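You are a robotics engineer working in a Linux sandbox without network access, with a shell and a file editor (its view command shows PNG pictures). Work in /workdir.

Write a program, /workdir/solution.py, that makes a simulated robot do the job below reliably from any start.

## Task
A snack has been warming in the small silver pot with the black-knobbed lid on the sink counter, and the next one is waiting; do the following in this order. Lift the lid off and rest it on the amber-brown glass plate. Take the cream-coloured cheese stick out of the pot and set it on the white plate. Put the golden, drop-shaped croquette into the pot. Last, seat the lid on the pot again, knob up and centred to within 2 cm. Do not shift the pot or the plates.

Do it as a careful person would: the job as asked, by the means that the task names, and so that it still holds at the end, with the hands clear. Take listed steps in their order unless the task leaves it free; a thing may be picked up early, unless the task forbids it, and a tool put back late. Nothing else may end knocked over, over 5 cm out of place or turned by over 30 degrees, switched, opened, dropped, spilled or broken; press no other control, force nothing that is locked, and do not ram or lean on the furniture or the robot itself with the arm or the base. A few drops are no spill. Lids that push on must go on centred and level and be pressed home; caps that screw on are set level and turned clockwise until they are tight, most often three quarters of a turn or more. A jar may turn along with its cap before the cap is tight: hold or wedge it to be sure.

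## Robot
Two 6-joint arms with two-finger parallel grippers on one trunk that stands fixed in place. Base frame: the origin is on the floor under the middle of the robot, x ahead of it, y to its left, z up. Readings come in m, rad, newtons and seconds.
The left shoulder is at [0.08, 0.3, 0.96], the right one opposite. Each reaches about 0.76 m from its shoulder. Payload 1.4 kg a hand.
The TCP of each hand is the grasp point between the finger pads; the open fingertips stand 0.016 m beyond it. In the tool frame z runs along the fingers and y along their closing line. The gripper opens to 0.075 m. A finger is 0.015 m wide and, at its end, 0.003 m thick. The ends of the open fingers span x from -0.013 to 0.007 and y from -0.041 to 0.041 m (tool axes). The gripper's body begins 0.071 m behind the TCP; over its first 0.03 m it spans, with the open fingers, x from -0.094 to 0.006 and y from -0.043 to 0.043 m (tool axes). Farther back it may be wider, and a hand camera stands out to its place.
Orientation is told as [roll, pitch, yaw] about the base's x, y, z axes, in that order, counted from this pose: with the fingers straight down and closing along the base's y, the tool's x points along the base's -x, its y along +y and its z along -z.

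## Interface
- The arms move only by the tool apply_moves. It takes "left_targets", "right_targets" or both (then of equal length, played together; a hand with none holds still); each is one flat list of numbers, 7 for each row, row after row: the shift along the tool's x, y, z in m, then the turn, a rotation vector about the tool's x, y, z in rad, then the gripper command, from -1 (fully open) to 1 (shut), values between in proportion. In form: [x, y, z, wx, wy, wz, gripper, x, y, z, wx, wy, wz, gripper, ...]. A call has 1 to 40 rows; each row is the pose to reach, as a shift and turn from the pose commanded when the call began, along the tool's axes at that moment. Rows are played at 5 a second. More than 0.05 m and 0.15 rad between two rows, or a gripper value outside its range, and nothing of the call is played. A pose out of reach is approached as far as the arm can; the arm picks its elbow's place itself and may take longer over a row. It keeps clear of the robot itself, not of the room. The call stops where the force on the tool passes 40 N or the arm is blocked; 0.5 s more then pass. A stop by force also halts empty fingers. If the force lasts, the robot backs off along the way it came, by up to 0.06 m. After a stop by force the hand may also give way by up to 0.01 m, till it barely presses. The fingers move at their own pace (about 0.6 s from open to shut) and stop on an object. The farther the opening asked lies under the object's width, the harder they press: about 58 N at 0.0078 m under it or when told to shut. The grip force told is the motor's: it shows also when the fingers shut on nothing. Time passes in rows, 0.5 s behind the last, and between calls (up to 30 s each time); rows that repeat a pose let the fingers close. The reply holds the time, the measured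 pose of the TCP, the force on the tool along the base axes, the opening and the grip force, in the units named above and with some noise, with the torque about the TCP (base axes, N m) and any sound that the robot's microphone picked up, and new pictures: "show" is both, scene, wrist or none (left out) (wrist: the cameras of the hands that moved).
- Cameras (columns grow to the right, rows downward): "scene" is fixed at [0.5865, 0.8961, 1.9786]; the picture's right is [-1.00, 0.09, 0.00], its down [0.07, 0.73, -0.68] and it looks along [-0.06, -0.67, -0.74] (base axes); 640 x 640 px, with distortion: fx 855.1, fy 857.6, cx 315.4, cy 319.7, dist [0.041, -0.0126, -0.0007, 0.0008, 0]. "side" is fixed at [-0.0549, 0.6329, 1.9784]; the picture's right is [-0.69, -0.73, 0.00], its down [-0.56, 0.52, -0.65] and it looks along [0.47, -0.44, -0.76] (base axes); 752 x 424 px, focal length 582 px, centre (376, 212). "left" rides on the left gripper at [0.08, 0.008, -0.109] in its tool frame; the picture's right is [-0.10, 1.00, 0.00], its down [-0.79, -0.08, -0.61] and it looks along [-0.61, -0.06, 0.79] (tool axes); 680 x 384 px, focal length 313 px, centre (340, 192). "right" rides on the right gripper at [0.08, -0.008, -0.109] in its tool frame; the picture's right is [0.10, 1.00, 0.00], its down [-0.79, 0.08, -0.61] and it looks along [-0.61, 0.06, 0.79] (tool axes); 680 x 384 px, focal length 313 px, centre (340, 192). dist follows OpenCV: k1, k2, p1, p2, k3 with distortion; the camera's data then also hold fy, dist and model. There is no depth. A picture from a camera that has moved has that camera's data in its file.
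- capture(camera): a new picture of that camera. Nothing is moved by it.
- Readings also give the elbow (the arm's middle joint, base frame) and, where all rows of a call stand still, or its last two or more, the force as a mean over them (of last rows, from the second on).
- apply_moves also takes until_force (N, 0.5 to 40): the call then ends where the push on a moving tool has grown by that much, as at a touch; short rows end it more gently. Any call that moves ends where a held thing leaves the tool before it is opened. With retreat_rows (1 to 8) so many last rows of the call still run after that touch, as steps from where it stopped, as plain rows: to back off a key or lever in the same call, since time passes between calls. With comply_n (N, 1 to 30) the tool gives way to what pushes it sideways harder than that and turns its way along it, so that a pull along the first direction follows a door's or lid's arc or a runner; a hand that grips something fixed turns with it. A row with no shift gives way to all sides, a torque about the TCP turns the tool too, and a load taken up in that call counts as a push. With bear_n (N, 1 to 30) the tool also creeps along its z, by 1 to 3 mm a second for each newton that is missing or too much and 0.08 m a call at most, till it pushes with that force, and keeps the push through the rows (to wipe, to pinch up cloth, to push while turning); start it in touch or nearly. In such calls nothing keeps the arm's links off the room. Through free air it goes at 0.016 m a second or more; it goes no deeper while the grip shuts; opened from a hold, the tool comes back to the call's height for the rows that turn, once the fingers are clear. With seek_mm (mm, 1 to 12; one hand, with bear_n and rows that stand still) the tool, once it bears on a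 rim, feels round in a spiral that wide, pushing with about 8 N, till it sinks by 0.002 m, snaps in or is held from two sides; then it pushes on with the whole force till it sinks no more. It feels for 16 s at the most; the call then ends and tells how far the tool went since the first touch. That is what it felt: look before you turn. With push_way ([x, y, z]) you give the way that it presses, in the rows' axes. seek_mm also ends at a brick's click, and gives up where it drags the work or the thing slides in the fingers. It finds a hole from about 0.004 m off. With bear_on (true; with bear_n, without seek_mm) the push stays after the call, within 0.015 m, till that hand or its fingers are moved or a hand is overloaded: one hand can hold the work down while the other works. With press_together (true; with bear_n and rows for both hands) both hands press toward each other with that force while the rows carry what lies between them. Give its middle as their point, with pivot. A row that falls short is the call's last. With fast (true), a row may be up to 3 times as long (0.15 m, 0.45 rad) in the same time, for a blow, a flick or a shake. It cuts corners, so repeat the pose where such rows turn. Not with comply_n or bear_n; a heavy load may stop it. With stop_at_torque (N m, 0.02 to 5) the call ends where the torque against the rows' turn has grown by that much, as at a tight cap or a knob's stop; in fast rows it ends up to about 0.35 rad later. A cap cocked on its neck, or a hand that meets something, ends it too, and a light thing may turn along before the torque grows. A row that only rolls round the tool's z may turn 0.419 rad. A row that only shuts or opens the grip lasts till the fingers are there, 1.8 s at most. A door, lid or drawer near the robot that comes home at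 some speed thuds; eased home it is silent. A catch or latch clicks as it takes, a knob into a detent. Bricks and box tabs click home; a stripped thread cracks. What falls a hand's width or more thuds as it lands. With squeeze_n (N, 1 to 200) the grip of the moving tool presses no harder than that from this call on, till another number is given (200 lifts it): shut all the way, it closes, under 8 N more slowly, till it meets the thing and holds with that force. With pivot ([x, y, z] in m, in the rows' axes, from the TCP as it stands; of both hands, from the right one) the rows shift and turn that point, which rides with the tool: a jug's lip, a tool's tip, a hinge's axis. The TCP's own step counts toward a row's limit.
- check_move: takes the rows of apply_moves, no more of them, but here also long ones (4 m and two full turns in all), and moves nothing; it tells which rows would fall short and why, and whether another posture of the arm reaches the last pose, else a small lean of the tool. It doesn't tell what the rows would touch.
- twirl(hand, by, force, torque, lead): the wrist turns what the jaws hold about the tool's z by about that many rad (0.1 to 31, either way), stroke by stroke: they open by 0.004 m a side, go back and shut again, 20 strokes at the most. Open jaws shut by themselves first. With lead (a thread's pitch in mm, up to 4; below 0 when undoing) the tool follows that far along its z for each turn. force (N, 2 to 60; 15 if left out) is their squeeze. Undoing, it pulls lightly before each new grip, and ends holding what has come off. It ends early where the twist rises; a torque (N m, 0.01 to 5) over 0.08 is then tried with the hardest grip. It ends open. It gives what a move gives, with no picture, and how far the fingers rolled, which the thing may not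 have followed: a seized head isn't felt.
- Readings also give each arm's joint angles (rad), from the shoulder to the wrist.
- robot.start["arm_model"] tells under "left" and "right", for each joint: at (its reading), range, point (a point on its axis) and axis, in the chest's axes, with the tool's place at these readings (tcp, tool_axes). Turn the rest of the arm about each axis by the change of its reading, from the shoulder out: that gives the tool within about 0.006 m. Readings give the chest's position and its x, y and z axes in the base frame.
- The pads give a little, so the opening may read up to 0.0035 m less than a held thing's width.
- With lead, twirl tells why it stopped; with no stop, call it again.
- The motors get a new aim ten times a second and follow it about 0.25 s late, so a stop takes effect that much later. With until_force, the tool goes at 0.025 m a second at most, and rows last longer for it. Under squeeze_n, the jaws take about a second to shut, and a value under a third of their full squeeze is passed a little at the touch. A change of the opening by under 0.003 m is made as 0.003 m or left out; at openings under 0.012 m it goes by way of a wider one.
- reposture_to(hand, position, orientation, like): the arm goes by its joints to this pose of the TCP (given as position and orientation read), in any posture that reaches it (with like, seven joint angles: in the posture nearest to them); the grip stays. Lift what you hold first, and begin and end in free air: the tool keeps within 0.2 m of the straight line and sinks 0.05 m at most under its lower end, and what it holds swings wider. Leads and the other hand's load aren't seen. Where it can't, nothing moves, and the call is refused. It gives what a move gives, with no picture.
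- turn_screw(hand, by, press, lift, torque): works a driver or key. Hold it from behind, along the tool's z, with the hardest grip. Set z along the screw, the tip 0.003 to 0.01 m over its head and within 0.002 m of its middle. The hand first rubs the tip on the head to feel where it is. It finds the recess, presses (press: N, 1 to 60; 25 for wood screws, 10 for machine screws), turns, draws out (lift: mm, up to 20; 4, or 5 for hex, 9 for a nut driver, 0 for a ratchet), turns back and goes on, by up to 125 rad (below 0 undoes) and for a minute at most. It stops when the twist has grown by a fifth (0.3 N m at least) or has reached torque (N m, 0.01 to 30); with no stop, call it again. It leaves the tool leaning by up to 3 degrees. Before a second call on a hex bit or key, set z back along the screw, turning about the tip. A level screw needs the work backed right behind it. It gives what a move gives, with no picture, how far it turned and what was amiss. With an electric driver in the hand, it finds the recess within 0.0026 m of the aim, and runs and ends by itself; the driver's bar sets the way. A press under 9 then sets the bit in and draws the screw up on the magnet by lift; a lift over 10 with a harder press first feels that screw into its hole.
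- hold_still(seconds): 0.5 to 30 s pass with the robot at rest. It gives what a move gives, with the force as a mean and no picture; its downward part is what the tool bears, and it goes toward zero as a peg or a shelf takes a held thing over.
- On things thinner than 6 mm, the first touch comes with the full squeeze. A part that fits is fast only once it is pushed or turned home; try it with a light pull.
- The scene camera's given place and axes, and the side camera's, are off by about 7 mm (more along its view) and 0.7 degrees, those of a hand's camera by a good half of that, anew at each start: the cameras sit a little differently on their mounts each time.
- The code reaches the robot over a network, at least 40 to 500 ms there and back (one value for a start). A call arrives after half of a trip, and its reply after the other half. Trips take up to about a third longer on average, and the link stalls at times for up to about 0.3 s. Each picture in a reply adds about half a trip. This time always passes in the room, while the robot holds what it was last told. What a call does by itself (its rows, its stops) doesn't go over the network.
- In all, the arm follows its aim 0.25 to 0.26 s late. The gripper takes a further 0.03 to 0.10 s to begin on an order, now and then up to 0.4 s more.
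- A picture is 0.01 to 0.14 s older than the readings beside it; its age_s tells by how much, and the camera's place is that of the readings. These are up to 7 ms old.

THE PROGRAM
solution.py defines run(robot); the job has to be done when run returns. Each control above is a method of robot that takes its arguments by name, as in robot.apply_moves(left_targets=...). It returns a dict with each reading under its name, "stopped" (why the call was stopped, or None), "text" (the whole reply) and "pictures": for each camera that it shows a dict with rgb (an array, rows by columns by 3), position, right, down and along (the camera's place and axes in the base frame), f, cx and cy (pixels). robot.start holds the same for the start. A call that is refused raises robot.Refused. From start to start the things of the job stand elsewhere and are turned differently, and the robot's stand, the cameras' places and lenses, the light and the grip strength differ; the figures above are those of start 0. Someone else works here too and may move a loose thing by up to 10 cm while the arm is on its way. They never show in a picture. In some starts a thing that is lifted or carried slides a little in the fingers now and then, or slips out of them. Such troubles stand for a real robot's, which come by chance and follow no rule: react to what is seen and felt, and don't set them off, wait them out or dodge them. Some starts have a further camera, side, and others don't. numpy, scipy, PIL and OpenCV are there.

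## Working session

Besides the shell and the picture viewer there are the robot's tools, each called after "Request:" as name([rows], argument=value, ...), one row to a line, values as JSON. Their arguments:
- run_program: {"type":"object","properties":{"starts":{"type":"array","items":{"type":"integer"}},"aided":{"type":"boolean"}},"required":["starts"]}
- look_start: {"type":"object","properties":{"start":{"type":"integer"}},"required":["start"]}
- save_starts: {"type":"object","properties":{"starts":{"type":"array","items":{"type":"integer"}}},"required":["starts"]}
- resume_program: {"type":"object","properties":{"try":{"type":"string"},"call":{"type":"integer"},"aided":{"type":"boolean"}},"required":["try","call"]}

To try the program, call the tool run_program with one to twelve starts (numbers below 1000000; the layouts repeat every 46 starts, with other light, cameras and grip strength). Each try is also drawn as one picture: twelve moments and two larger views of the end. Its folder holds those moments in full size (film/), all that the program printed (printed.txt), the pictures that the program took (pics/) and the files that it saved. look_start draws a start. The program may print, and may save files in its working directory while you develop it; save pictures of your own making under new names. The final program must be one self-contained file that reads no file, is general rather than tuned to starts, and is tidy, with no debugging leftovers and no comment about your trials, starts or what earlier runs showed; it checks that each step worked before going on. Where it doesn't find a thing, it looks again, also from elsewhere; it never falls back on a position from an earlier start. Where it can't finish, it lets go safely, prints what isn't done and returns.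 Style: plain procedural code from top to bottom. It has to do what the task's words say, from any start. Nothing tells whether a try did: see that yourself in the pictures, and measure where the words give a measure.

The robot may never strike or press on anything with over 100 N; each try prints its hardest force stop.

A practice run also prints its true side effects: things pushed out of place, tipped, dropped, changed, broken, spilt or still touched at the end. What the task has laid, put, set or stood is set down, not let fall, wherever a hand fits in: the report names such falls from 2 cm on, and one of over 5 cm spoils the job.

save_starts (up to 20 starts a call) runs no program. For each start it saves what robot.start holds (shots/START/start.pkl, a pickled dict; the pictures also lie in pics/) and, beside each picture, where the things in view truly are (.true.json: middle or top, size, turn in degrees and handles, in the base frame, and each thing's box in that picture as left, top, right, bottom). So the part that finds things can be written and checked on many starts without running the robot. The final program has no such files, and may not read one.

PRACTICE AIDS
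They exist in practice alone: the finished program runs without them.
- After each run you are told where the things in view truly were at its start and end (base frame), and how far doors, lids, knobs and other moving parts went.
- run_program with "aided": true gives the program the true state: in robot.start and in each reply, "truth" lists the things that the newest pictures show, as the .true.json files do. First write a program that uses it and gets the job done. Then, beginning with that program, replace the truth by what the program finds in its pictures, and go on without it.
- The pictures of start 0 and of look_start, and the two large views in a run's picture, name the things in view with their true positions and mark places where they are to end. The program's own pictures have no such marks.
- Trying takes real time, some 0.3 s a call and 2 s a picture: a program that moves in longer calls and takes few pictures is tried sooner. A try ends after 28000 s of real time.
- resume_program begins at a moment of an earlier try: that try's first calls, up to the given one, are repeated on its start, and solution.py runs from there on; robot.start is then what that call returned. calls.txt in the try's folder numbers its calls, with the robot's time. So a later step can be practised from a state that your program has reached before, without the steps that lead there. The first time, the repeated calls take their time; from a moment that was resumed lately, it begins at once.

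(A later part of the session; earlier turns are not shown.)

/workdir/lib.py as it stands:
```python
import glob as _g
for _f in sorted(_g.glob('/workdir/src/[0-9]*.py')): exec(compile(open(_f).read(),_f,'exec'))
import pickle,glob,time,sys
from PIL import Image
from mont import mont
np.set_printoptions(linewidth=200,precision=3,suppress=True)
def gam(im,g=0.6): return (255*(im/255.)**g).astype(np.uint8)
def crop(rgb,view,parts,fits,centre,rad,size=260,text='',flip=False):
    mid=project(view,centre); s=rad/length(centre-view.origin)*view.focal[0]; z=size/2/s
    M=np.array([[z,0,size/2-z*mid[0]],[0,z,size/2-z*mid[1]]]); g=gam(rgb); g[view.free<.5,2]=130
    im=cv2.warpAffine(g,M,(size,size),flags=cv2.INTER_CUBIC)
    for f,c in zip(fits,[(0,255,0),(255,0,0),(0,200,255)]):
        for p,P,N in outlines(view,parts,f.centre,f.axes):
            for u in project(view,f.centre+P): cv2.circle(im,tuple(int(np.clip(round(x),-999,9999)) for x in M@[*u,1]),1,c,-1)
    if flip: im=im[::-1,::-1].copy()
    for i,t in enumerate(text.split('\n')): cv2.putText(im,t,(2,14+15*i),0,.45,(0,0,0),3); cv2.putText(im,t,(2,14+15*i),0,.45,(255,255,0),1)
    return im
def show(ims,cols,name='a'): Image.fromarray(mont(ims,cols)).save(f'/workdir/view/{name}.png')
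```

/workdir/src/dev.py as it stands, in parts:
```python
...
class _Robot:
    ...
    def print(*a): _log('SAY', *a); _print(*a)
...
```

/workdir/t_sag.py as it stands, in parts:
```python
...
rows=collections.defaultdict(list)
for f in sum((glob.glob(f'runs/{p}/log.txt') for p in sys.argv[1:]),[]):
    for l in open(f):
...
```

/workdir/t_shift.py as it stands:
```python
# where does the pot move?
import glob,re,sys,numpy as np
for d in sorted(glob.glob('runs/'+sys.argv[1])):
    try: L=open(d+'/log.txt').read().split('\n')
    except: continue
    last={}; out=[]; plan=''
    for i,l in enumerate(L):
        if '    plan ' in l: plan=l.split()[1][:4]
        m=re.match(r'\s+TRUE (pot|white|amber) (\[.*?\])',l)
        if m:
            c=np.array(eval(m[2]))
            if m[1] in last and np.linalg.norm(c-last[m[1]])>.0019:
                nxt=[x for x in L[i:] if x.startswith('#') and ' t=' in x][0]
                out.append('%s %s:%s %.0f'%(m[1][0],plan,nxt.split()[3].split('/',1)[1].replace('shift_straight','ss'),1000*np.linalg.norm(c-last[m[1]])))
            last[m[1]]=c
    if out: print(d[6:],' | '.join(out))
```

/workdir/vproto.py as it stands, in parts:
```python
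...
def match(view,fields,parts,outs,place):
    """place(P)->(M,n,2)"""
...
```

View /workdir/view/a.png

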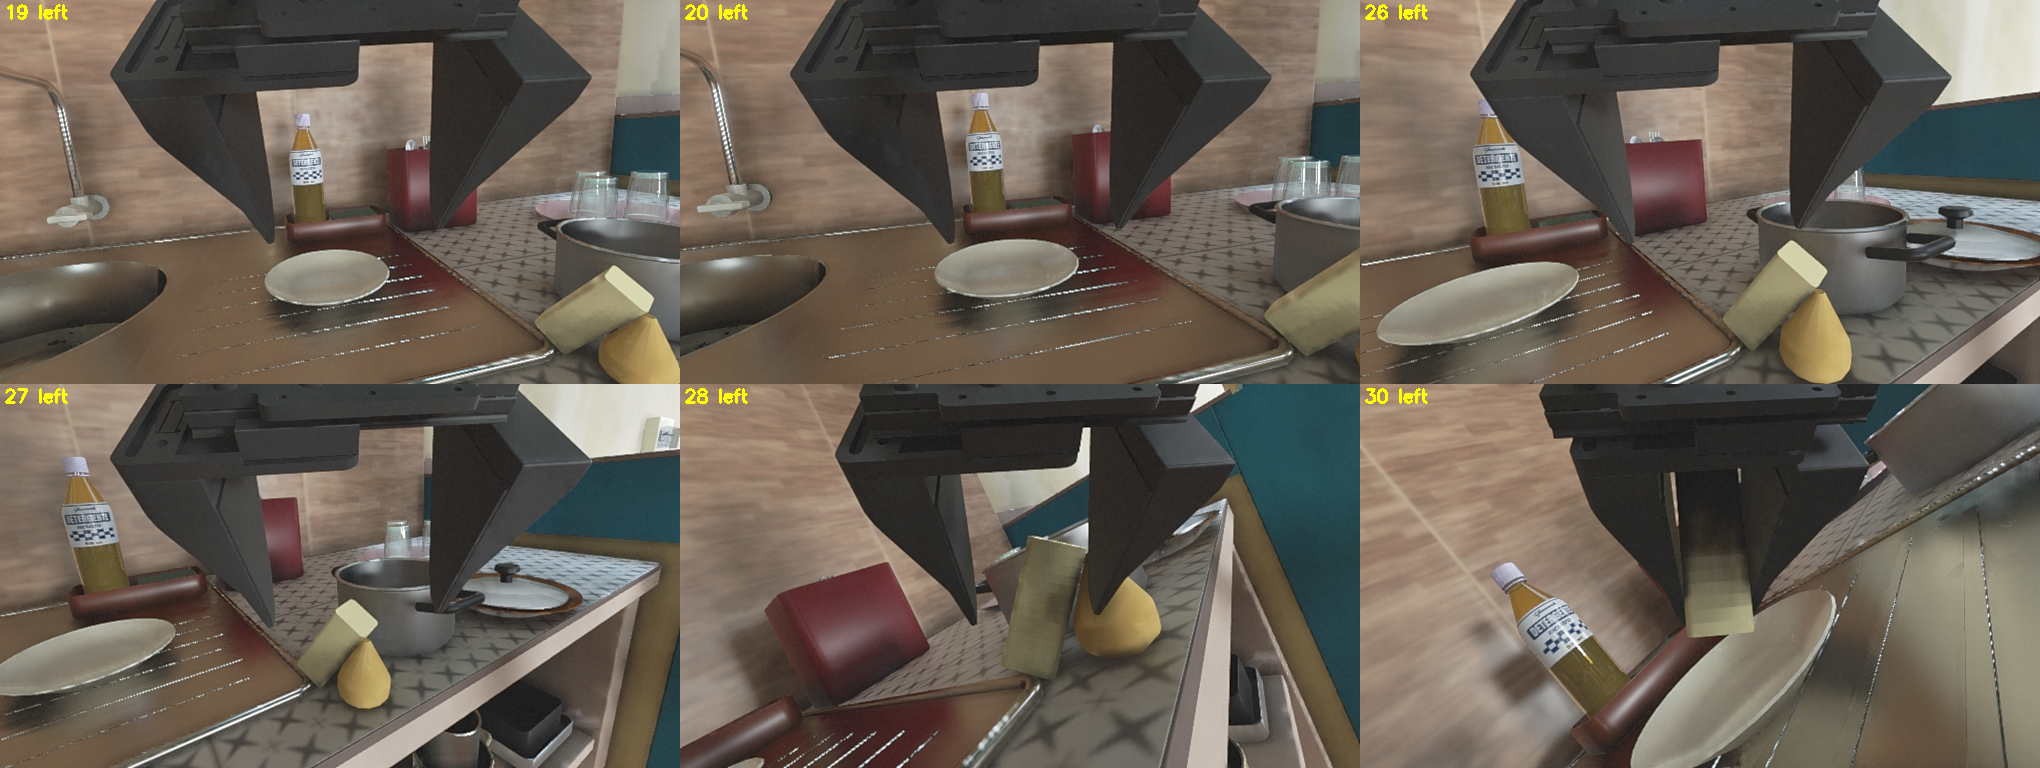

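```bash
cd /workdir && cat t_plan.py; ls shots | wc -l; grep -l -- "-> counter" runs/0[12]*/log.txt | sed 's/.*start//; s/\/log.txt//' | awk '{print $1%46}' | sort -n | uniq -c | tr '\n' ';'; grep -h "plan cheese" runs/028_start183/log.txt
```

```text
from lib import *
from kin import truth
from multiprocessing import Pool
def setup(s):
    st=pickle.load(open(f'shots/{s}/start.pkl','rb')); T=truth(s)
    job=Record(robot=None,things=new_things(),arms=[new_arm(st,x) for x in ('left','right')]); th=job.things
    y=np.radians(T['pot']['yaw']); th.pot.heading=y; th.stick.axes=turn(y*UP)
    T.setdefault('stick',{'centre':list(np.array(T['pot']['centre'])+.02*level(y+np.pi/2))})
    for n,t in vars(th).items(): t.centre=np.array(list(T[n[:4] if n=='croquette' else n]['centre'][:2])+[t.height])
    return job
def desc(g): return 'p%2.0f r%3.0f'%(np.degrees(np.arccos(-g.axes[2,2])),np.degrees(np.arcsin(g.axes[2,1])))
def one(s):
    job=setup(s); th=job.things; row=[]; t0=time.time()
    for a,B in ((th.lid,th.amber),(th.stick,th.white),(th.croquette,th.pot),(th.lid,th.pot)):
      for _ in range(3):
        arm,b=plan_route(job,a,B); g=plan_grasp(job,[arm],a,b)
        if not g: row.append('%-62s'%'NONE'); a.centre=b.centre+.02*UP; break
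        L=load_of(a,g.position,g.axes,g.gap-GRASP_ROOM); p=plan_placing(job,g.arm,L,b)
        c1=clearance(job,g.arm,g.position[None],g.axes[None],g.gap)[0]; c2=clearance(job,g.arm,p.position[None],p.axes[None],p.gap,a)[0]
        a.centre,a.axes=p.position+p.axes@L.centre,p.axes@L.axes
        if a is th.lid: row.append('%s c%4.1f/%4.1f'%(g.arm.side[0],g.cost,p.cost)); break
        row.append('%s %s/%s g%2.0f w%2.0f c%4.1f/%4.1f r%2.0f/%2.0f off%2.0f t%2.0f z%3.0f'%(g.arm.side[0],desc(g),desc(p),g.grip_at*1000,g.gap*1000,g.cost,p.cost,c1*1000,c2*1000,1000*length((a.centre-b.centre)[:2]),np.degrees(angle_between(a.axes[:,2],UP)),1000*(a.centre[2]+(a.skin@a.axes.T)[:,2].min()-.92))+(' STOP %s'%a.centre[:2] if b is not B else ''))
        if b is B: break
        a.axes=turn_onto(a.axes[:,2],UP)@a.axes
    return '%2d '%s+' | '.join(row)+' %.1fs'%(time.time()-t0)
if __name__=='__main__':
    with Pool(2) as P: print('\n'.join(P.map(one,[int(x) for x in sys.argv[1:]] or range(36),1)))
36
      1 4;      1 14;      5 31;      4 33;      4 45;    plan cheese stick -> white plate left cost 6.4 pitch 64 grip 0.024 handles 0 0.5s
    plan cheese stick -> white plate left cost 13.2 pitch 68 grip 0.031 handles 0 0.6s
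```

Request:
save_starts(starts=[36,37,38,39,40,41,42,43,44,45])

```text
shots/36: start.pkl, pics/000_scene.true.json, pics/000_right.true.json, pics/000_left.true.json, pics/000_side.true.json
shots/37: start.pkl, pics/000_scene.true.json, pics/000_right.true.json, pics/000_left.true.json, pics/000_side.true.json
shots/38: start.pkl, pics/000_scene.true.json, pics/000_right.true.json, pics/000_left.true.json, pics/000_side.true.json
shots/39: start.pkl, pics/000_scene.true.json, pics/000_right.true.json, pics/000_left.true.json, pics/000_side.true.json
shots/40: start.pkl, pics/000_scene.true.json, pics/000_right.true.json, pics/000_left.true.json, pics/000_side.true.json
shots/41: start.pkl, pics/000_scene.true.json, pics/000_right.true.json, pics/000_left.true.json, pics/000_side.true.json
shots/42: start.pkl, pics/000_scene.true.json, pics/000_right.true.json, pics/000_left.true.json, pics/000_side.true.json
shots/43: start.pkl, pics/000_scene.true.json, pics/000_right.true.json, pics/000_left.true.json, pics/000_side.true.json
shots/44: start.pkl, pics/000_scene.true.json, pics/000_right.true.json, pics/000_left.true.json, pics/000_side.true.json
shots/45: start.pkl, pics/000_scene.true.json, pics/000_right.true.json, pics/000_left.true.json, pics/000_side.true.json
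```

```bash
cd /workdir && OMP_NUM_THREADS=1 timeout 550 python t_plan.py $(seq 0 45) > /tmp/plan46.txt 2>&1; grep -E "STOP|NONE|Error" /tmp/plan46.txt | cut -c1-330; echo; awk '{print}' /tmp/plan46.txt | grep -v STOP | cut -d'|' -f1,2 | grep -E "off(2[5-9]|[34][0-9])" | cut -c1-120
```

```text
31 r c 2.1/ 0.0 | r p64 r  9/p64 r  9 g24 w53 c10.0/ 1.8 r 4/21 off 0 t 0 z  0 STOP [0.65 0.06] | l p68 r  0/p74 r  0 g24 w53 c 5.5/ 6.2 r10/11 off32 t 6 z 14 | r p48 r  0/p54 r  0 g 4 w59 c 3.2/19.0 r 7/ 7 off 0 t 6 z 36 | r c 2.1/ 0.0 39.1s
33 r c 1.9/ 0.0 | r p48 r  0/p48 r -0 g24 w51 c 5.3/ 0.0 r 6/19 off 0 t 0 z  0 STOP [0.56 0.  ] | l p48 r  0/p48 r  0 g18 w53 c 2.8/ 0.0 r10/47 off 0 t 0 z 10 | l p36 r  0/p36 r -0 g 1 w59 c 1.6/ 0.4 r 7/10 off 0 t 0 z  0 STOP [0.56  0.015] | r p48 r  0/p50 r  0 g 1 w59 c 1.8/ 6.5 r 7/ 4 off32 t 2 z  4 | r c 1.9/ 0.0 24.6s
45 r c 1.9/ 0.0 | r p52 r  4/p52 r  4 g24 w54 c 6.5/ 1.0 r 7/11 off 0 t 0 z  0 STOP [0.545 0.06 ] | l p68 r  0/p74 r  0 g24 w51 c 5.1/11.7 r 9/ 9 off40 t 6 z 14 | r p52 r  0/p52 r -0 g 1 w59 c 1.9/ 5.3 r 7/ 7 off32 t 0 z 14 | r c 1.9/ 0.0 15.1s

 0 r c 2.0/ 0.0 | l p60 r  4/p60 r  4 g24 w52 c10.3/ 1.4 r 3/41 off26 t 0 z 10 
 5 r c 2.0/ 0.0 | l p60 r  4/p60 r  4 g24 w49 c 9.3/ 0.9 r 4/41 off26 t 0 z 10 
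14 r c 1.5/ 0.0 | r p76 r  5/p78 r  0 g31 w52 c16.7/ 6.7 r 2/10 off32 t 5 z 15 
15 r c 1.6/ 0.0 | l p60 r  4/p60 r  4 g24 w55 c12.7/ 0.9 r 2/40 off26 t 0 z 10 
23 r c 2.2/ 0.0 | l p60 r  0/p60 r -0 g24 w49 c 9.4/ 1.6 r 2/22 off26 t 0 z 10 
26 r c 1.6/ 0.0 | l p48 r  0/p48 r  0 g24 w48 c 6.1/ 1.3 r 5/52 off26 t 0 z 10 
36 r c 1.5/ 0.0 | l p48 r  0/p48 r -0 g24 w49 c 6.5/ 1.7 r 6/52 off26 t 0 z 10 
```

Request:
run_program(starts=[184,185,186,187,188,189,190,191,192,193,194,195], aided=true)

```text
start 184: the program ran to its end; ended at 223 s after 123 calls; force stops 0; side effects: none; picture: runs/030_start184/film.png
truly, at the start (base frame, m): small pot lid middle [0.616, 0.016, 1.022], turned -86.0 degrees; side plate middle [0.622, -0.31, 0.932], turned 95.0 degrees; curd cheese stick middle [0.615, 0.04, 0.961], turned -86.0 degrees; side plate middle [0.76, 0.251, 0.934], turned 116.0 degrees; chicken croquette middle [0.515, 0.351, 0.948], turned 154.0 degrees; small pot middle [0.616, 0.019, 0.958], turned 4.0 degrees; steel beaker middle [0.668, -0.153, 0.604], turned -86.0 degrees
truly, at the end (base frame, m): small pot lid middle [0.614, 0.018, 1.013], turned -66.0 degrees; side plate middle [0.622, -0.311, 0.932], turned 96.0 degrees; curd cheese stick middle [0.736, 0.254, 0.964], turned -95.0 degrees; side plate middle [0.76, 0.251, 0.934], turned 116.0 degrees; chicken croquette middle [0.646, 0.003, 0.952], turned 124.0 degrees; small pot middle [0.616, 0.019, 0.958], turned 4.0 degrees
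Done.

start 185: the program ran to its end; ended at 299 s after 150 calls; force stops 0; side effects: none; picture: runs/030_start185/film.png
truly, at the start (base frame, m): small pot lid middle [0.582, -0.037, 1.022], turned -89.0 degrees; side plate middle [0.542, -0.275, 0.932], turned 177.0 degrees; curd cheese stick middle [0.581, -0.013, 0.961], turned -89.0 degrees; side plate middle [0.695, 0.309, 0.934], turned -57.0 degrees; chicken croquette middle [0.489, 0.148, 0.948], turned 137.0 degrees; small pot middle [0.581, -0.033, 0.958], turned 1.0 degrees; steel beaker middle [0.624, -0.208, 0.604], turned -89.0 degrees
truly, at the end (base frame, m): small pot lid middle [0.581, -0.036, 1.013], turned -79.0 degrees; side plate middle [0.542, -0.275, 0.932], turned 177.0 degrees; curd cheese stick middle [0.69, 0.301, 0.964], turned -89.0 degrees; side plate middle [0.695, 0.309, 0.934], turned -57.0 degrees; chicken croquette middle [0.613, -0.018, 0.952], turned 118.0 degrees; small pot middle [0.583, -0.035, 0.958], turned 2.0 degrees
The lid has to be taken once more to get to its place.
Done.

start 186: the program ran to its end; ended at 201 s after 123 calls; force stops 0; side effects: none; picture: runs/030_start186/film.png
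truly, at the start (base frame, m): small pot lid middle [0.57, -0.045, 1.022], turned -92.0 degrees; side plate middle [0.532, -0.326, 0.932], turned -111.0 degrees; curd cheese stick middle [0.571, -0.022, 0.961], turned -92.0 degrees; side plate middle [0.677, 0.221, 0.934], turned -32.0 degrees; chicken croquette middle [0.481, 0.116, 0.948], turned 43.0 degrees; small pot middle [0.57, -0.042, 0.958], turned -2.0 degrees; steel beaker middle [0.604, -0.218, 0.604], turned -92.0 degrees
truly, at the end (base frame, m): small pot lid middle [0.57, -0.044, 1.013], turned -80.0 degrees; side plate middle [0.532, -0.326, 0.932], turned -111.0 degrees; curd cheese stick middle [0.673, 0.224, 0.964], turned -98.0 degrees; side plate middle [0.677, 0.221, 0.934], turned -32.0 degrees; chicken croquette middle [0.601, -0.025, 0.952], turned 27.0 degrees; small pot middle [0.571, -0.043, 0.958], turned -1.0 degrees
Done.

start 187: the program ran to its end; ended at 248 s after 127 calls; force stops 0; side effects: none; picture: runs/030_start187/film.png
truly, at the start (base frame, m): small pot lid middle [0.439, -0.47, 1.022], turned -133.0 degrees; side plate middle [0.185, -0.693, 0.932], turned -133.0 degrees; curd cheese stick middle [0.455, -0.453, 0.961], turned -133.0 degrees; side plate middle [0.686, -0.343, 0.934], turned 113.0 degrees; chicken croquette middle [0.461, -0.307, 0.948], turned 122.0 degrees; small pot middle [0.441, -0.468, 0.958], turned -43.0 degrees; drinking glass middle [0.452, -0.762, 0.97], turned -133.0 degrees; drinking glass middle [0.372, -0.847, 0.97], turned -133.0 degrees; glass tray middle [0.426, -0.818, 0.93], turned -133.0 degrees; drinking glass middle [0.459, -0.849, 0.97], turned -133.0 degrees; steel beaker middle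 [0.35, -0.622, 0.604], turned -133.0 degrees
truly, at the end (base frame, m): small pot lid middle [0.442, -0.469, 1.013], turned -121.0 degrees; side plate middle [0.185, -0.693, 0.932], turned -133.0 degrees; curd cheese stick middle [0.659, -0.34, 0.964], turned -94.0 degrees; side plate middle [0.686, -0.343, 0.934], turned 113.0 degrees; chicken croquette middle [0.441, -0.468, 0.952], turned 99.0 degrees; small pot middle [0.441, -0.468, 0.958], turned -43.0 degrees
Done.

start 188: the program ran to its end; ended at 234 s after 122 calls; force stops 0; side effects: none; picture: runs/030_start188/film.png
truly, at the start (base frame, m): small pot lid middle [0.554, -0.012, 1.022], turned -86.0 degrees; side plate middle [0.542, -0.273, 0.932], turned 122.0 degrees; curd cheese stick middle [0.552, 0.011, 0.961], turned -86.0 degrees; side plate middle [0.653, 0.26, 0.934], turned 100.0 degrees; chicken croquette middle [0.443, 0.172, 0.948], turned 117.0 degrees; small pot middle [0.553, -0.009, 0.958], turned 4.0 degrees; steel beaker middle [0.606, -0.181, 0.604], turned -86.0 degrees
truly, at the end (base frame, m): small pot lid middle [0.552, -0.009, 1.013], turned -66.0 degrees; side plate middle [0.542, -0.273, 0.932], turned 122.0 degrees; curd cheese stick middle [0.647, 0.259, 0.964], turned -94.0 degrees; side plate middle [0.653, 0.26, 0.934], turned 100.0 degrees; chicken croquette middle [0.583, -0.026, 0.952], turned 103.0 degrees; small pot middle [0.554, -0.009, 0.958], turned 4.0 degrees
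Done.

start 189: the program ran to its end; ended at 286 s after 125 calls; force stops 0; side effects: none; picture: runs/030_start189/film.png
truly, at the start (base frame, m): small pot lid middle [0.634, -0.004, 1.022], turned -94.0 degrees; side plate middle [0.604, -0.198, 0.932], turned -107.0 degrees; curd cheese stick middle [0.636, 0.02, 0.961], turned -94.0 degrees; side plate middle [0.755, 0.264, 0.934], turned -54.0 degrees; chicken croquette middle [0.569, 0.176, 0.948], turned -35.0 degrees; small pot middle [0.634, 0.0, 0.958], turned -4.0 degrees; steel beaker middle [0.662, -0.178, 0.604], turned -94.0 degrees; drinking glass middle [0.821, -0.337, 0.97], turned -94.0 degrees; enamel pot middle [0.662, -0.183, 0.56], turned -89.0 degrees; drinking glass middle [0.829, -0.222, 0.97], turned -94.0 degrees; glass tray middle [0.845, -0.281, 0.93], turned -94.0 degrees
truly, at the end (base frame, m): small pot lid middle [0.631, 0.001, 1.013], turned -103.0 degrees; side plate middle [0.604, -0.198, 0.932], turned -107.0 degrees; curd cheese stick middle [0.727, 0.268, 0.964], turned -92.0 degrees; side plate middle [0.755, 0.264, 0.934], turned -54.0 degrees; chicken croquette middle [0.653, -0.008, 0.951], turned -65.0 degrees; small pot middle [0.633, 0.002, 0.958], turned -1.0 degrees
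Done.

start 190: the program ran to its end; ended at 248 s after 124 calls; force stops 0; side effects: none; picture: runs/030_start190/film.png
truly, at the start (base frame, m): small pot lid middle [0.604, -0.005, 1.022], turned -89.0 degrees; side plate middle [0.584, -0.238, 0.932], turned 88.0 degrees; curd cheese stick middle [0.604, 0.018, 0.961], turned -89.0 degrees; side plate middle [0.637, 0.357, 0.934], turned -154.0 degrees; chicken croquette middle [0.524, 0.138, 0.948], turned -59.0 degrees; small pot middle [0.604, -0.002, 0.958], turned 1.0 degrees; steel beaker middle [0.645, -0.177, 0.604], turned -89.0 degrees; drinking glass middle [0.817, -0.323, 0.97], turned -89.0 degrees; enamel pot middle [0.646, -0.182, 0.56], turned -84.0 degrees; drinking glass middle [0.816, -0.207, 0.97], turned -89.0 degrees; glass tray middle [0.836, -0.265, 0.93], turned -89.0 degrees
truly, at the end (base frame, m): small pot lid middle [0.603, -0.003, 1.013], turned -77.0 degrees; side plate middle [0.584, -0.238, 0.932], turned 88.0 degrees; curd cheese stick middle [0.63, 0.357, 0.964], turned -84.0 degrees; side plate middle [0.637, 0.357, 0.934], turned -154.0 degrees; chicken croquette middle [0.633, -0.016, 0.952], turned -68.0 degrees; small pot middle [0.605, -0.002, 0.958], turned 2.0 degrees
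Done.

start 191: the program ran to its end; ended at 207 s after 122 calls; force stops 0; side effects: none; picture: runs/030_start191/film.png
truly, at the start (base frame, m): small pot lid middle [0.586, -0.082, 1.022], turned -93.0 degrees; side plate middle [0.531, -0.271, 0.932], turned -9.0 degrees; curd cheese stick middle [0.587, -0.058, 0.961], turned -93.0 degrees; side plate middle [0.679, 0.132, 0.934], turned 133.0 degrees; chicken croquette middle [0.505, 0.153, 0.948], turned -176.0 degrees; small pot middle [0.586, -0.078, 0.958], turned -3.0 degrees; steel beaker middle [0.616, -0.255, 0.604], turned -93.0 degrees
truly, at the end (base frame, m): small pot lid middle [0.585, -0.078, 1.013], turned -79.0 degrees; side plate middle [0.531, -0.271, 0.932], turned -9.0 degrees; curd cheese stick middle [0.674, 0.13, 0.964], turned -105.0 degrees; side plate middle [0.679, 0.132, 0.934], turned 133.0 degrees; chicken croquette middle [0.599, -0.072, 0.952], turned 160.0 degrees; small pot middle [0.586, -0.078, 0.958], turned -3.0 degrees
Done.

start 192: the program ran to its end; ended at 280 s after 165 calls; force stops 0; side effects: none; picture: runs/030_start192/film.png
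truly, at the start (base frame, m): small pot lid middle [0.543, -0.04, 1.022], turned -89.0 degrees; side plate middle [0.511, -0.23, 0.932], turned -10.0 degrees; curd cheese stick middle [0.542, -0.016, 0.961], turned -89.0 degrees; side plate middle [0.641, 0.171, 0.934], turned 11.0 degrees; chicken croquette middle [0.485, 0.078, 0.948], turned 8.0 degrees; small pot middle [0.543, -0.037, 0.958], turned 1.0 degrees; steel beaker middle [0.586, -0.211, 0.604], turned -89.0 degrees; enamel pot middle [0.586, -0.216, 0.56], turned -84.0 degrees
truly, at the end (base frame, m): small pot lid middle [0.542, -0.037, 1.013], turned -72.0 degrees; side plate middle [0.511, -0.229, 0.932], turned -10.0 degrees; curd cheese stick middle [0.637, 0.173, 0.964], turned -103.0 degrees; side plate middle [0.641, 0.171, 0.934], turned 11.0 degrees; chicken croquette middle [0.556, -0.03, 0.952], turned 7.0 degrees; small pot middle [0.544, -0.038, 0.958], turned 3.0 degrees
Setback: stopped in row 8 (right hand): the held thing left the tool; the commanded pose is now the measured one.
The lid has to be taken once more to get to its place.
Done.

start 193: the program ran to its end; ended at 232 s after 122 calls; force stops 0; side effects: none; picture: runs/030_start193/film.png
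truly, at the start (base frame, m): small pot lid middle [0.572, -0.042, 1.022], turned -87.0 degrees; side plate middle [0.565, -0.281, 0.932], turned 94.0 degrees; curd cheese stick middle [0.57, -0.018, 0.961], turned -87.0 degrees; side plate middle [0.648, 0.274, 0.934], turned 71.0 degrees; chicken croquette middle [0.479, 0.218, 0.948], turned 169.0 degrees; small pot middle [0.571, -0.039, 0.958], turned 3.0 degrees; steel beaker middle [0.62, -0.211, 0.604], turned -87.0 degrees
truly, at the end (base frame, m): small pot lid middle [0.57, -0.038, 1.013], turned -80.0 degrees; side plate middle [0.565, -0.281, 0.932], turned 94.0 degrees; curd cheese stick middle [0.641, 0.274, 0.964], turned -93.0 degrees; side plate middle [0.648, 0.274, 0.934], turned 71.0 degrees; chicken croquette middle [0.601, -0.056, 0.952], turned 146.0 degrees; small pot middle [0.572, -0.038, 0.958], turned 3.0 degrees
Done.

start 194: the program ran to its end; ended at 260 s after 148 calls; force stops 0; side effects: none; picture: runs/030_start194/film.png
truly, at the start (base frame, m): small pot lid middle [0.498, -0.119, 1.022], turned -87.0 degrees; side plate middle [0.466, -0.338, 0.932], turned -88.0 degrees; side plate middle [0.619, 0.225, 0.934], turned 153.0 degrees; chicken croquette middle [0.405, 0.215, 0.948], turned -134.0 degrees; small pot middle [0.497, -0.115, 0.958], turned 3.0 degrees
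truly, at the end (base frame, m): small pot lid middle [0.496, -0.117, 1.013], turned -77.0 degrees; side plate middle [0.466, -0.338, 0.932], turned -88.0 degrees; curd cheese stick middle [0.616, 0.229, 0.964], turned -8.0 degrees; side plate middle [0.619, 0.225, 0.934], turned 153.0 degrees; chicken croquette middle [0.482, -0.129, 0.94], turned -34.0 degrees; small pot middle [0.498, -0.116, 0.958], turned 3.0 degrees
Setback: stopped in row 13 (right hand): the held thing left the tool; the commanded pose is now the measured one.
Done.

start 195: the program ran to its end; ended at 234 s after 123 calls; force stops 0; side effects: none; picture: runs/030_start195/film.png
truly, at the start (base frame, m): small pot lid middle [0.587, -0.04, 1.022], turned -89.0 degrees; side plate middle [0.56, -0.321, 0.932], turned 11.0 degrees; curd cheese stick middle [0.587, -0.016, 0.961], turned -89.0 degrees; side plate middle [0.657, 0.303, 0.934], turned 98.0 degrees; chicken croquette middle [0.501, 0.192, 0.948], turned -134.0 degrees; small pot middle [0.587, -0.037, 0.958], turned 1.0 degrees; steel beaker middle [0.63, -0.211, 0.604], turned -89.0 degrees
truly, at the end (base frame, m): small pot lid middle [0.585, -0.038, 1.013], turned -86.0 degrees; side plate middle [0.56, -0.321, 0.932], turned 11.0 degrees; curd cheese stick middle [0.648, 0.305, 0.964], turned -90.0 degrees; side plate middle [0.657, 0.303, 0.934], turned 98.0 degrees; chicken croquette middle [0.609, -0.023, 0.952], turned -158.0 degrees; small pot middle [0.587, -0.037, 0.958], turned 1.0 degrees
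Done.
```

```bash
cd /workdir; python summ.py '030*'; python t_shift.py '030*'; grep -n -B12 -A12 "SAY Setback" runs/030_start194/log.txt | cut -c1-200
```

```text
030_start184  lid  2 t0|stick 24 t 0|croq 34 t  0 z0.952|shift  0  1  0 set 0 again 0 ['END cpu 34 t 222.7'] 
030_start185  lid  2 t0|stick  9 t 0|croq 34 t  0 z0.952|shift  3  0  0 set 0 again 1 ['END cpu 35 t 298.9'] 
030_start186  lid  1 t0|stick  5 t 0|croq 35 t  0 z0.952|shift  1  0  0 set 0 again 0 ['END cpu 32 t 201.0'] 
030_start187  lid  1 t0|stick 27 t 0|croq  0 t  0 z0.952|shift  0  0  0 set 0 again 0 ['END cpu 26 t 248.2'] 
030_start188  lid  2 t0|stick  6 t 0|croq 34 t  0 z0.952|shift  1  0  0 set 0 again 0 ['END cpu 31 t 234.2'] 
030_start189  lid  2 t0|stick 28 t 0|croq 22 t 50 z0.951|shift  2  0  0 set 0 again 0 ['END cpu 53 t 286.1'] 
030_start190  lid  2 t0|stick  7 t 0|croq 31 t  0 z0.952|shift  1  0  0 set 0 again 0 ['END cpu 34 t 248.0'] 
030_start191  lid  1 t0|stick  5 t 0|croq 14 t  0 z0.952|shift  0  0  0 set 0 again 0 ['END cpu 33 t 207.1'] 
030_start192  lid  2 t0|stick  4 t 0|croq 14 t  0 z0.952|shift  1  1  0 set 1 again 1 ['END cpu 37 t 279.4'] 
030_start193  lid  2 t0|stick  7 t 0|croq 34 t  0 z0.952|shift  1  0  0 set 0 again 0 ['END cpu 35 t 231.9'] 
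030_start194  lid  2 t0|stick  5 t 0|croq 21 t119 z0.940|shift  1  0  0 set 1 again 0 ['END cpu 38 t 260.3'] 
030_start195  lid  2 t0|stick  9 t 0|croq 26 t  0 z0.952|shift  0  0  0 set 0 again 0 ['END cpu 32 t 233.9'] 
30_start185 p lid:place/rub_home 2
30_start189 p croq:withdraw/ss 5 | p lid:place/rub_home 2
30_start192 p lid:place/rub_home 2
166-#75 t=132 r move_thing/pick/shift_straight 7 at [0.3931 0.2249 0.9587] pitch 45 miss [-0.2  0.3  5.8] lead [0. 0. 0.] F [-6.8, -9.6, -2.8] gap 0.059 0.0
167-#76 t=133 r move_thing/pick/settle 3 at [0.393  0.2242 0.9535] pitch 45 miss [-0.2 -0.2  2.6] lead [ 0.1 -0.1 -2.3] F [1.1, 1.9, 1.0] gap 0.059 0.1
168-#77 t=134 r move_thing/pick/settle 3 at [0.392  0.2238 0.9483] pitch 44 miss [-1.1 -0.6 -2.6] lead [ 0.2 -0.1 -3.4] F [-3.6, -6.6, -1.6] gap 0.059 0.0
169-#78 t=136 r move_thing/pick/settle 3 at [0.3932 0.2245 0.9507] pitch 44 miss [ 0.   0.1 -0.2] lead [ 0.6  0.2 -2.3] F [-3.9, -5.2, -1.7] gap 0.059 0.0
170-      TRUE croquette [0.403, 0.216, 0.948] tilt 0 yaw -133.0 
171-#79 t=140 r move_thing/pick/set_opening 10 at [0.392  0.2247 0.9519] pitch 44 miss [-1.1  0.3  1. ] lead [ 0.6  0.2 -2.3] F [-2.1, -4.6, 0.1] gap 0.0418 4.8
172-      TRUE croquette [0.404, 0.215, 0.971] tilt 5 yaw -132.0 
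173-#80 t=142 r pick/lift_clear/shift_straight 5 at [0.3906 0.2245 0.9797] pitch 44 miss [-1.4 -0.2  1.8] lead [0. 0. 0.] F [1.6, 1.5, 0.2] gap 0.0407 8.1
174-      TRUE croquette [0.379, 0.079, 0.936] tilt 120 yaw -26.0 
175-   !! stopped in row 13 (right hand): the held thing left the tool; the commanded pose is now the measured one ['stopped in row 13 (right hand): the held thing left the tool; the commanded pose is
176-#81 t=146 r deliver/place/travel 28 at [0.4357 0.0635 1.0057] pitch 33 miss [0. 0. 0.] lead [0. 0. 0.] F [-4.1, -4.1, -3.2] gap 0.0224 0.1
177-#82 t=148 r deliver/still_holds/set_opening 6 at [0.436  0.0633 1.0058] pitch 33 miss [ 0.3 -0.2  0.1] lead [0. 0. 0.] F [-0.6, -0.3, -0.3] gap 0.0 23.1
178:SAY Setback: stopped in row 13 (right hand): the held thing left the tool; the commanded pose is now the measured one.
179-#83 t=150 r recover/still_holds/set_opening 6 at [0.4358 0.0634 1.0058] pitch 33 miss [0.1 0.  0.1] lead [0. 0. 0.] F [-2.1, -2.1, -1.0] gap 0.0 22.6
180-#84 t=151 r recover/let_go/set_opening 5 at [0.4358 0.0634 1.0058] pitch 33 miss [ 0.1 -0.1  0.1] lead [0. 0. 0.] F [-3.2, -2.0, -1.2] gap 0.0099 0.0
181-#85 t=154 r let_go/withdraw/shift_straight 11 at [0.4155 0.0433 1.0773] pitch 34 miss [-0.3 -0.7  2.9] lead [0. 0. 0.] F [-3.7, -4.1, -3.9] gap 0.0099 0.0
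182-#86 t=156 r check_outcome/inspect/travel 4 at [0.3676 0.0058 1.066 ] pitch 28 miss [ 1.5 -1.2 -2.9] lead [0. 0. 0.] F [-0.7, -1.6, -0.5] gap 0.075 0.1
183-#87 pic31 right inspect/sight/take_picture
184-    find56 pic31 right fingers 0.62/- [-0.0027 -0.0041 -0.0005] axis [0. 0. 1.] r0.01 0.2s
185-    find57 pic31 right croquette 0.18/- [0.3731 0.0783 0.9555] axis [0.13 0.12 0.98] r0.05 err [-4.6  0.5 29.3] 0.3s
186-    find58 pic31 right croquette 0.34/- [0.3831 0.095  0.9427] axis [-0.01  0.    1.  ] r0.14 err [ 3.9 16.1 16.7] 0.9s
187-    find59 pic31 right croquette 0.85/- [0.3804 0.0906 0.9457] axis [-0.83 -0.33 -0.44] r0.14 err [-7.   8.3  5.3] 1.0s
188-#88 t=160 r check_outcome/inspect/travel 4 at [0.3185 0.0203 1.0509] pitch 28 miss [ 3.4 -3.1 -3.7] lead [0. 0. 0.] F [1.9, 2.5, 1.7] gap 0.075 0.0
189-#89 pic32 right inspect/sight/take_picture
190-    find60 pic32 right fingers 0.66/- [-0.0027 -0.0041 -0.0004] axis [0. 0. 1.] r0.01 0.2s
```

```bash
cd /workdir && cat > t_slips.py <<'EOF'
import re,glob,numpy as np
n=0
for f in sorted(glob.glob('runs/0*/log.txt')):
    L=open(f).read().split('\n'); T={}; first={}
    if not any(l.startswith('END') for l in L): continue
    n+=1; t0=None; dent=None
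    for i,l in enumerate(L):
        m=re.match(r'\s+TRUE (\w+) (\[.*?\]) tilt (\d+) yaw (\S+)',l)
        if m: T[m[1]]=(np.array(eval(m[2])),int(m[3]),float(m[4])); first.setdefault(m[1],T[m[1]])
        if '    plan ' in l: what=l.split()[1]
        m=re.match(r'#\d+ t=(\d+) \w (\S+) (\d+) at \[(.*?)\]',l)
        if m and 'pick/set_opening' in l: t0=int(m[1]); p0=np.array(m[4].split(),float)
        if m and 'left the tool' in L[i-1] and 'pot' in T:
            p=np.array(m[4].split(),float); k={'cheese':'stick'}.get(what,what)
            a=np.radians(first['pot'][2]); u=np.array([np.cos(a),np.sin(a),0])
            print(f[5:-8].ljust(13),k.ljust(9),m[2].split('/',1)[1].ljust(26),'dt',int(m[1])-t0,'way %3.0f'%(1000*np.linalg.norm(p-p0)),'z %.3f'%p[2],'depth hand %4.0f thing %4.0f (start %4.0f)'%tuple(1000*(x-first['pot'][0])@u for x in (p,T[k][0],first.get(k,T[k])[0])),'dist %3.0f'%(1000*np.linalg.norm((p-T[k][0])[:2])),'zt %.3f tilt'%T[k][0][2],T[k][1])
print(n,'runs')
EOF
python t_slips.py
```

```text
010_start18   lid       place/travel               dt 5 way 231 z 1.081 depth hand  -18 thing  -27 (start    0) dist 206 zt 0.955 tilt 1
010_start18   lid       recover/set_opening        dt 6 way 231 z 1.081 depth hand  -18 thing  -27 (start    0) dist 206 zt 0.955 tilt 1
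010_start3    stick     pick/set_opening           dt 0 way   0 z 0.986 depth hand    3 thing    0 (start    0) dist   4 zt 0.961 tilt 0
010_start3    stick     recover/set_opening        dt 2 way   0 z 0.986 depth hand    3 thing    0 (start    0) dist   4 zt 0.961 tilt 0
010_start7    lid       place/travel               dt 3 way  80 z 1.052 depth hand  -46 thing  -46 (start    0) dist  32 zt 0.955 tilt 1
010_start7    lid       recover/set_opening        dt 4 way  79 z 1.051 depth hand  -46 thing  -46 (start    0) dist  32 zt 0.955 tilt 1
016_start15   stick     place/travel               dt 2 way   5 z 0.995 depth hand   -1 thing   -0 (start   -0) dist   2 zt 0.961 tilt 0
016_start15   stick     recover/travel             dt 3 way  17 z 1.007 depth hand   -2 thing   -0 (start   -0) dist   3 zt 0.961 tilt 0
016_start16   croquette place/travel               dt 5 way 200 z 1.004 depth hand  -43 thing  -86 (start  -86) dist 197 zt 0.948 tilt 0
016_start16   croquette recover/travel             dt 8 way  24 z 0.971 depth hand  -86 thing  -86 (start  -86) dist   8 zt 0.948 tilt 0
016_start16   lid       place/travel               dt 2 way  37 z 1.007 depth hand  -24 thing  -18 (start   -0) dist  23 zt 0.955 tilt 1
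016_start16   lid       let_go/set_opening         dt 5 way  37 z 1.007 depth hand  -23 thing  -18 (start   -0) dist  23 zt 0.955 tilt 1
016_start17   lid       place/travel               dt 3 way  69 z 1.028 depth hand  -24 thing  -26 (start    0) dist  46 zt 0.955 tilt 1
016_start17   lid       let_go/set_opening         dt 5 way  69 z 1.028 depth hand  -24 thing  -26 (start    0) dist  46 zt 0.955 tilt 1
016_start19   croquette place/travel               dt 3 way 116 z 1.002 depth hand  -38 thing  -80 (start  -80) dist 112 zt 0.948 tilt 0
016_start19   croquette recover/travel             dt 5 way  26 z 0.970 depth hand  -77 thing  -80 (start  -80) dist  15 zt 0.948 tilt 0
016_start30   lid       place/travel               dt 3 way 113 z 1.059 depth hand  -32 thing  -35 (start    0) dist  85 zt 0.955 tilt 3
016_start30   lid       let_go/set_opening         dt 5 way 113 z 1.059 depth hand  -32 thing  -35 (start    0) dist  86 zt 0.955 tilt 3
017_start21   lid       place/travel               dt 5 way  55 z 1.025 depth hand  -43 thing  -45 (start    0) dist  26 zt 0.955 tilt 1
017_start21   lid       recover/set_opening        dt 7 way  55 z 1.025 depth hand  -43 thing  -45 (start    0) dist  26 zt 0.955 tilt 1
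017_start8    lid       place/travel               dt 5 way 125 z 1.066 depth hand  -25 thing  -37 (start   -0) dist  78 zt 0.955 tilt 3
017_start8    lid       recover/set_opening        dt 7 way 125 z 1.066 depth hand  -25 thing  -37 (start   -0) dist  78 zt 0.955 tilt 3
018_start47   stick     pick/shift_straight        dt 1 way  14 z 1.000 depth hand    0 thing   -4 (start    0) dist  10 zt 0.964 tilt 0
018_start48   lid       place/travel               dt 6 way  82 z 1.010 depth hand  -37 thing  -41 (start    0) dist  15 zt 0.943 tilt 0
018_start48   lid       recover/set_opening        dt 8 way  82 z 1.010 depth hand  -37 thing  -41 (start    0) dist  15 zt 0.943 tilt 0
019_start79   stick     pick/shift_straight        dt 3 way  29 z 1.024 depth hand   -4 thing    4 (start   -0) dist  11 zt 0.961 tilt 0
019_start79   stick     recover/set_opening        dt 5 way  29 z 1.024 depth hand   -3 thing    4 (start   -0) dist  10 zt 0.961 tilt 0
019_start79   stick     lower/settle               dt 17 way 295 z 1.001 depth hand   50 thing   48 (start   -0) dist   1 zt 0.965 tilt 1
019_start79   stick     recover/set_opening        dt 19 way 295 z 1.001 depth hand   50 thing   48 (start   -0) dist   1 zt 0.965 tilt 1
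019_start79   lid       place/travel               dt 5 way 137 z 1.082 depth hand  -20 thing  -32 (start    1) dist  89 zt 0.955 tilt 1
019_start79   lid       recover/set_opening        dt 7 way 137 z 1.083 depth hand  -20 thing  -32 (start    1) dist  89 zt 0.955 tilt 1
019_start79   lid       place/travel               dt 5 way 109 z 1.064 depth hand  -35 thing  -33 (start    1) dist  70 zt 0.955 tilt 1
019_start79   lid       recover/set_opening        dt 7 way 109 z 1.064 depth hand  -35 thing  -33 (start    1) dist  70 zt 0.955 tilt 1
030_start192  lid       place/travel               dt 4 way 116 z 1.085 depth hand  -35 thing  -35 (start   -0) dist  35 zt 0.955 tilt 2
030_start192  lid       still_holds/set_opening    dt 8 way 116 z 1.085 depth hand  -35 thing  -35 (start   -0) dist  35 zt 0.955 tilt 2
030_start194  croquette place/travel               dt 6 way 175 z 1.006 depth hand  -52 thing -108 (start  -75) dist  59 zt 0.936 tilt 120
030_start194  croquette still_holds/set_opening    dt 10 way 176 z 1.006 depth hand  -52 thing -108 (start  -75) dist  59 zt 0.936 tilt 120
99 runs
```

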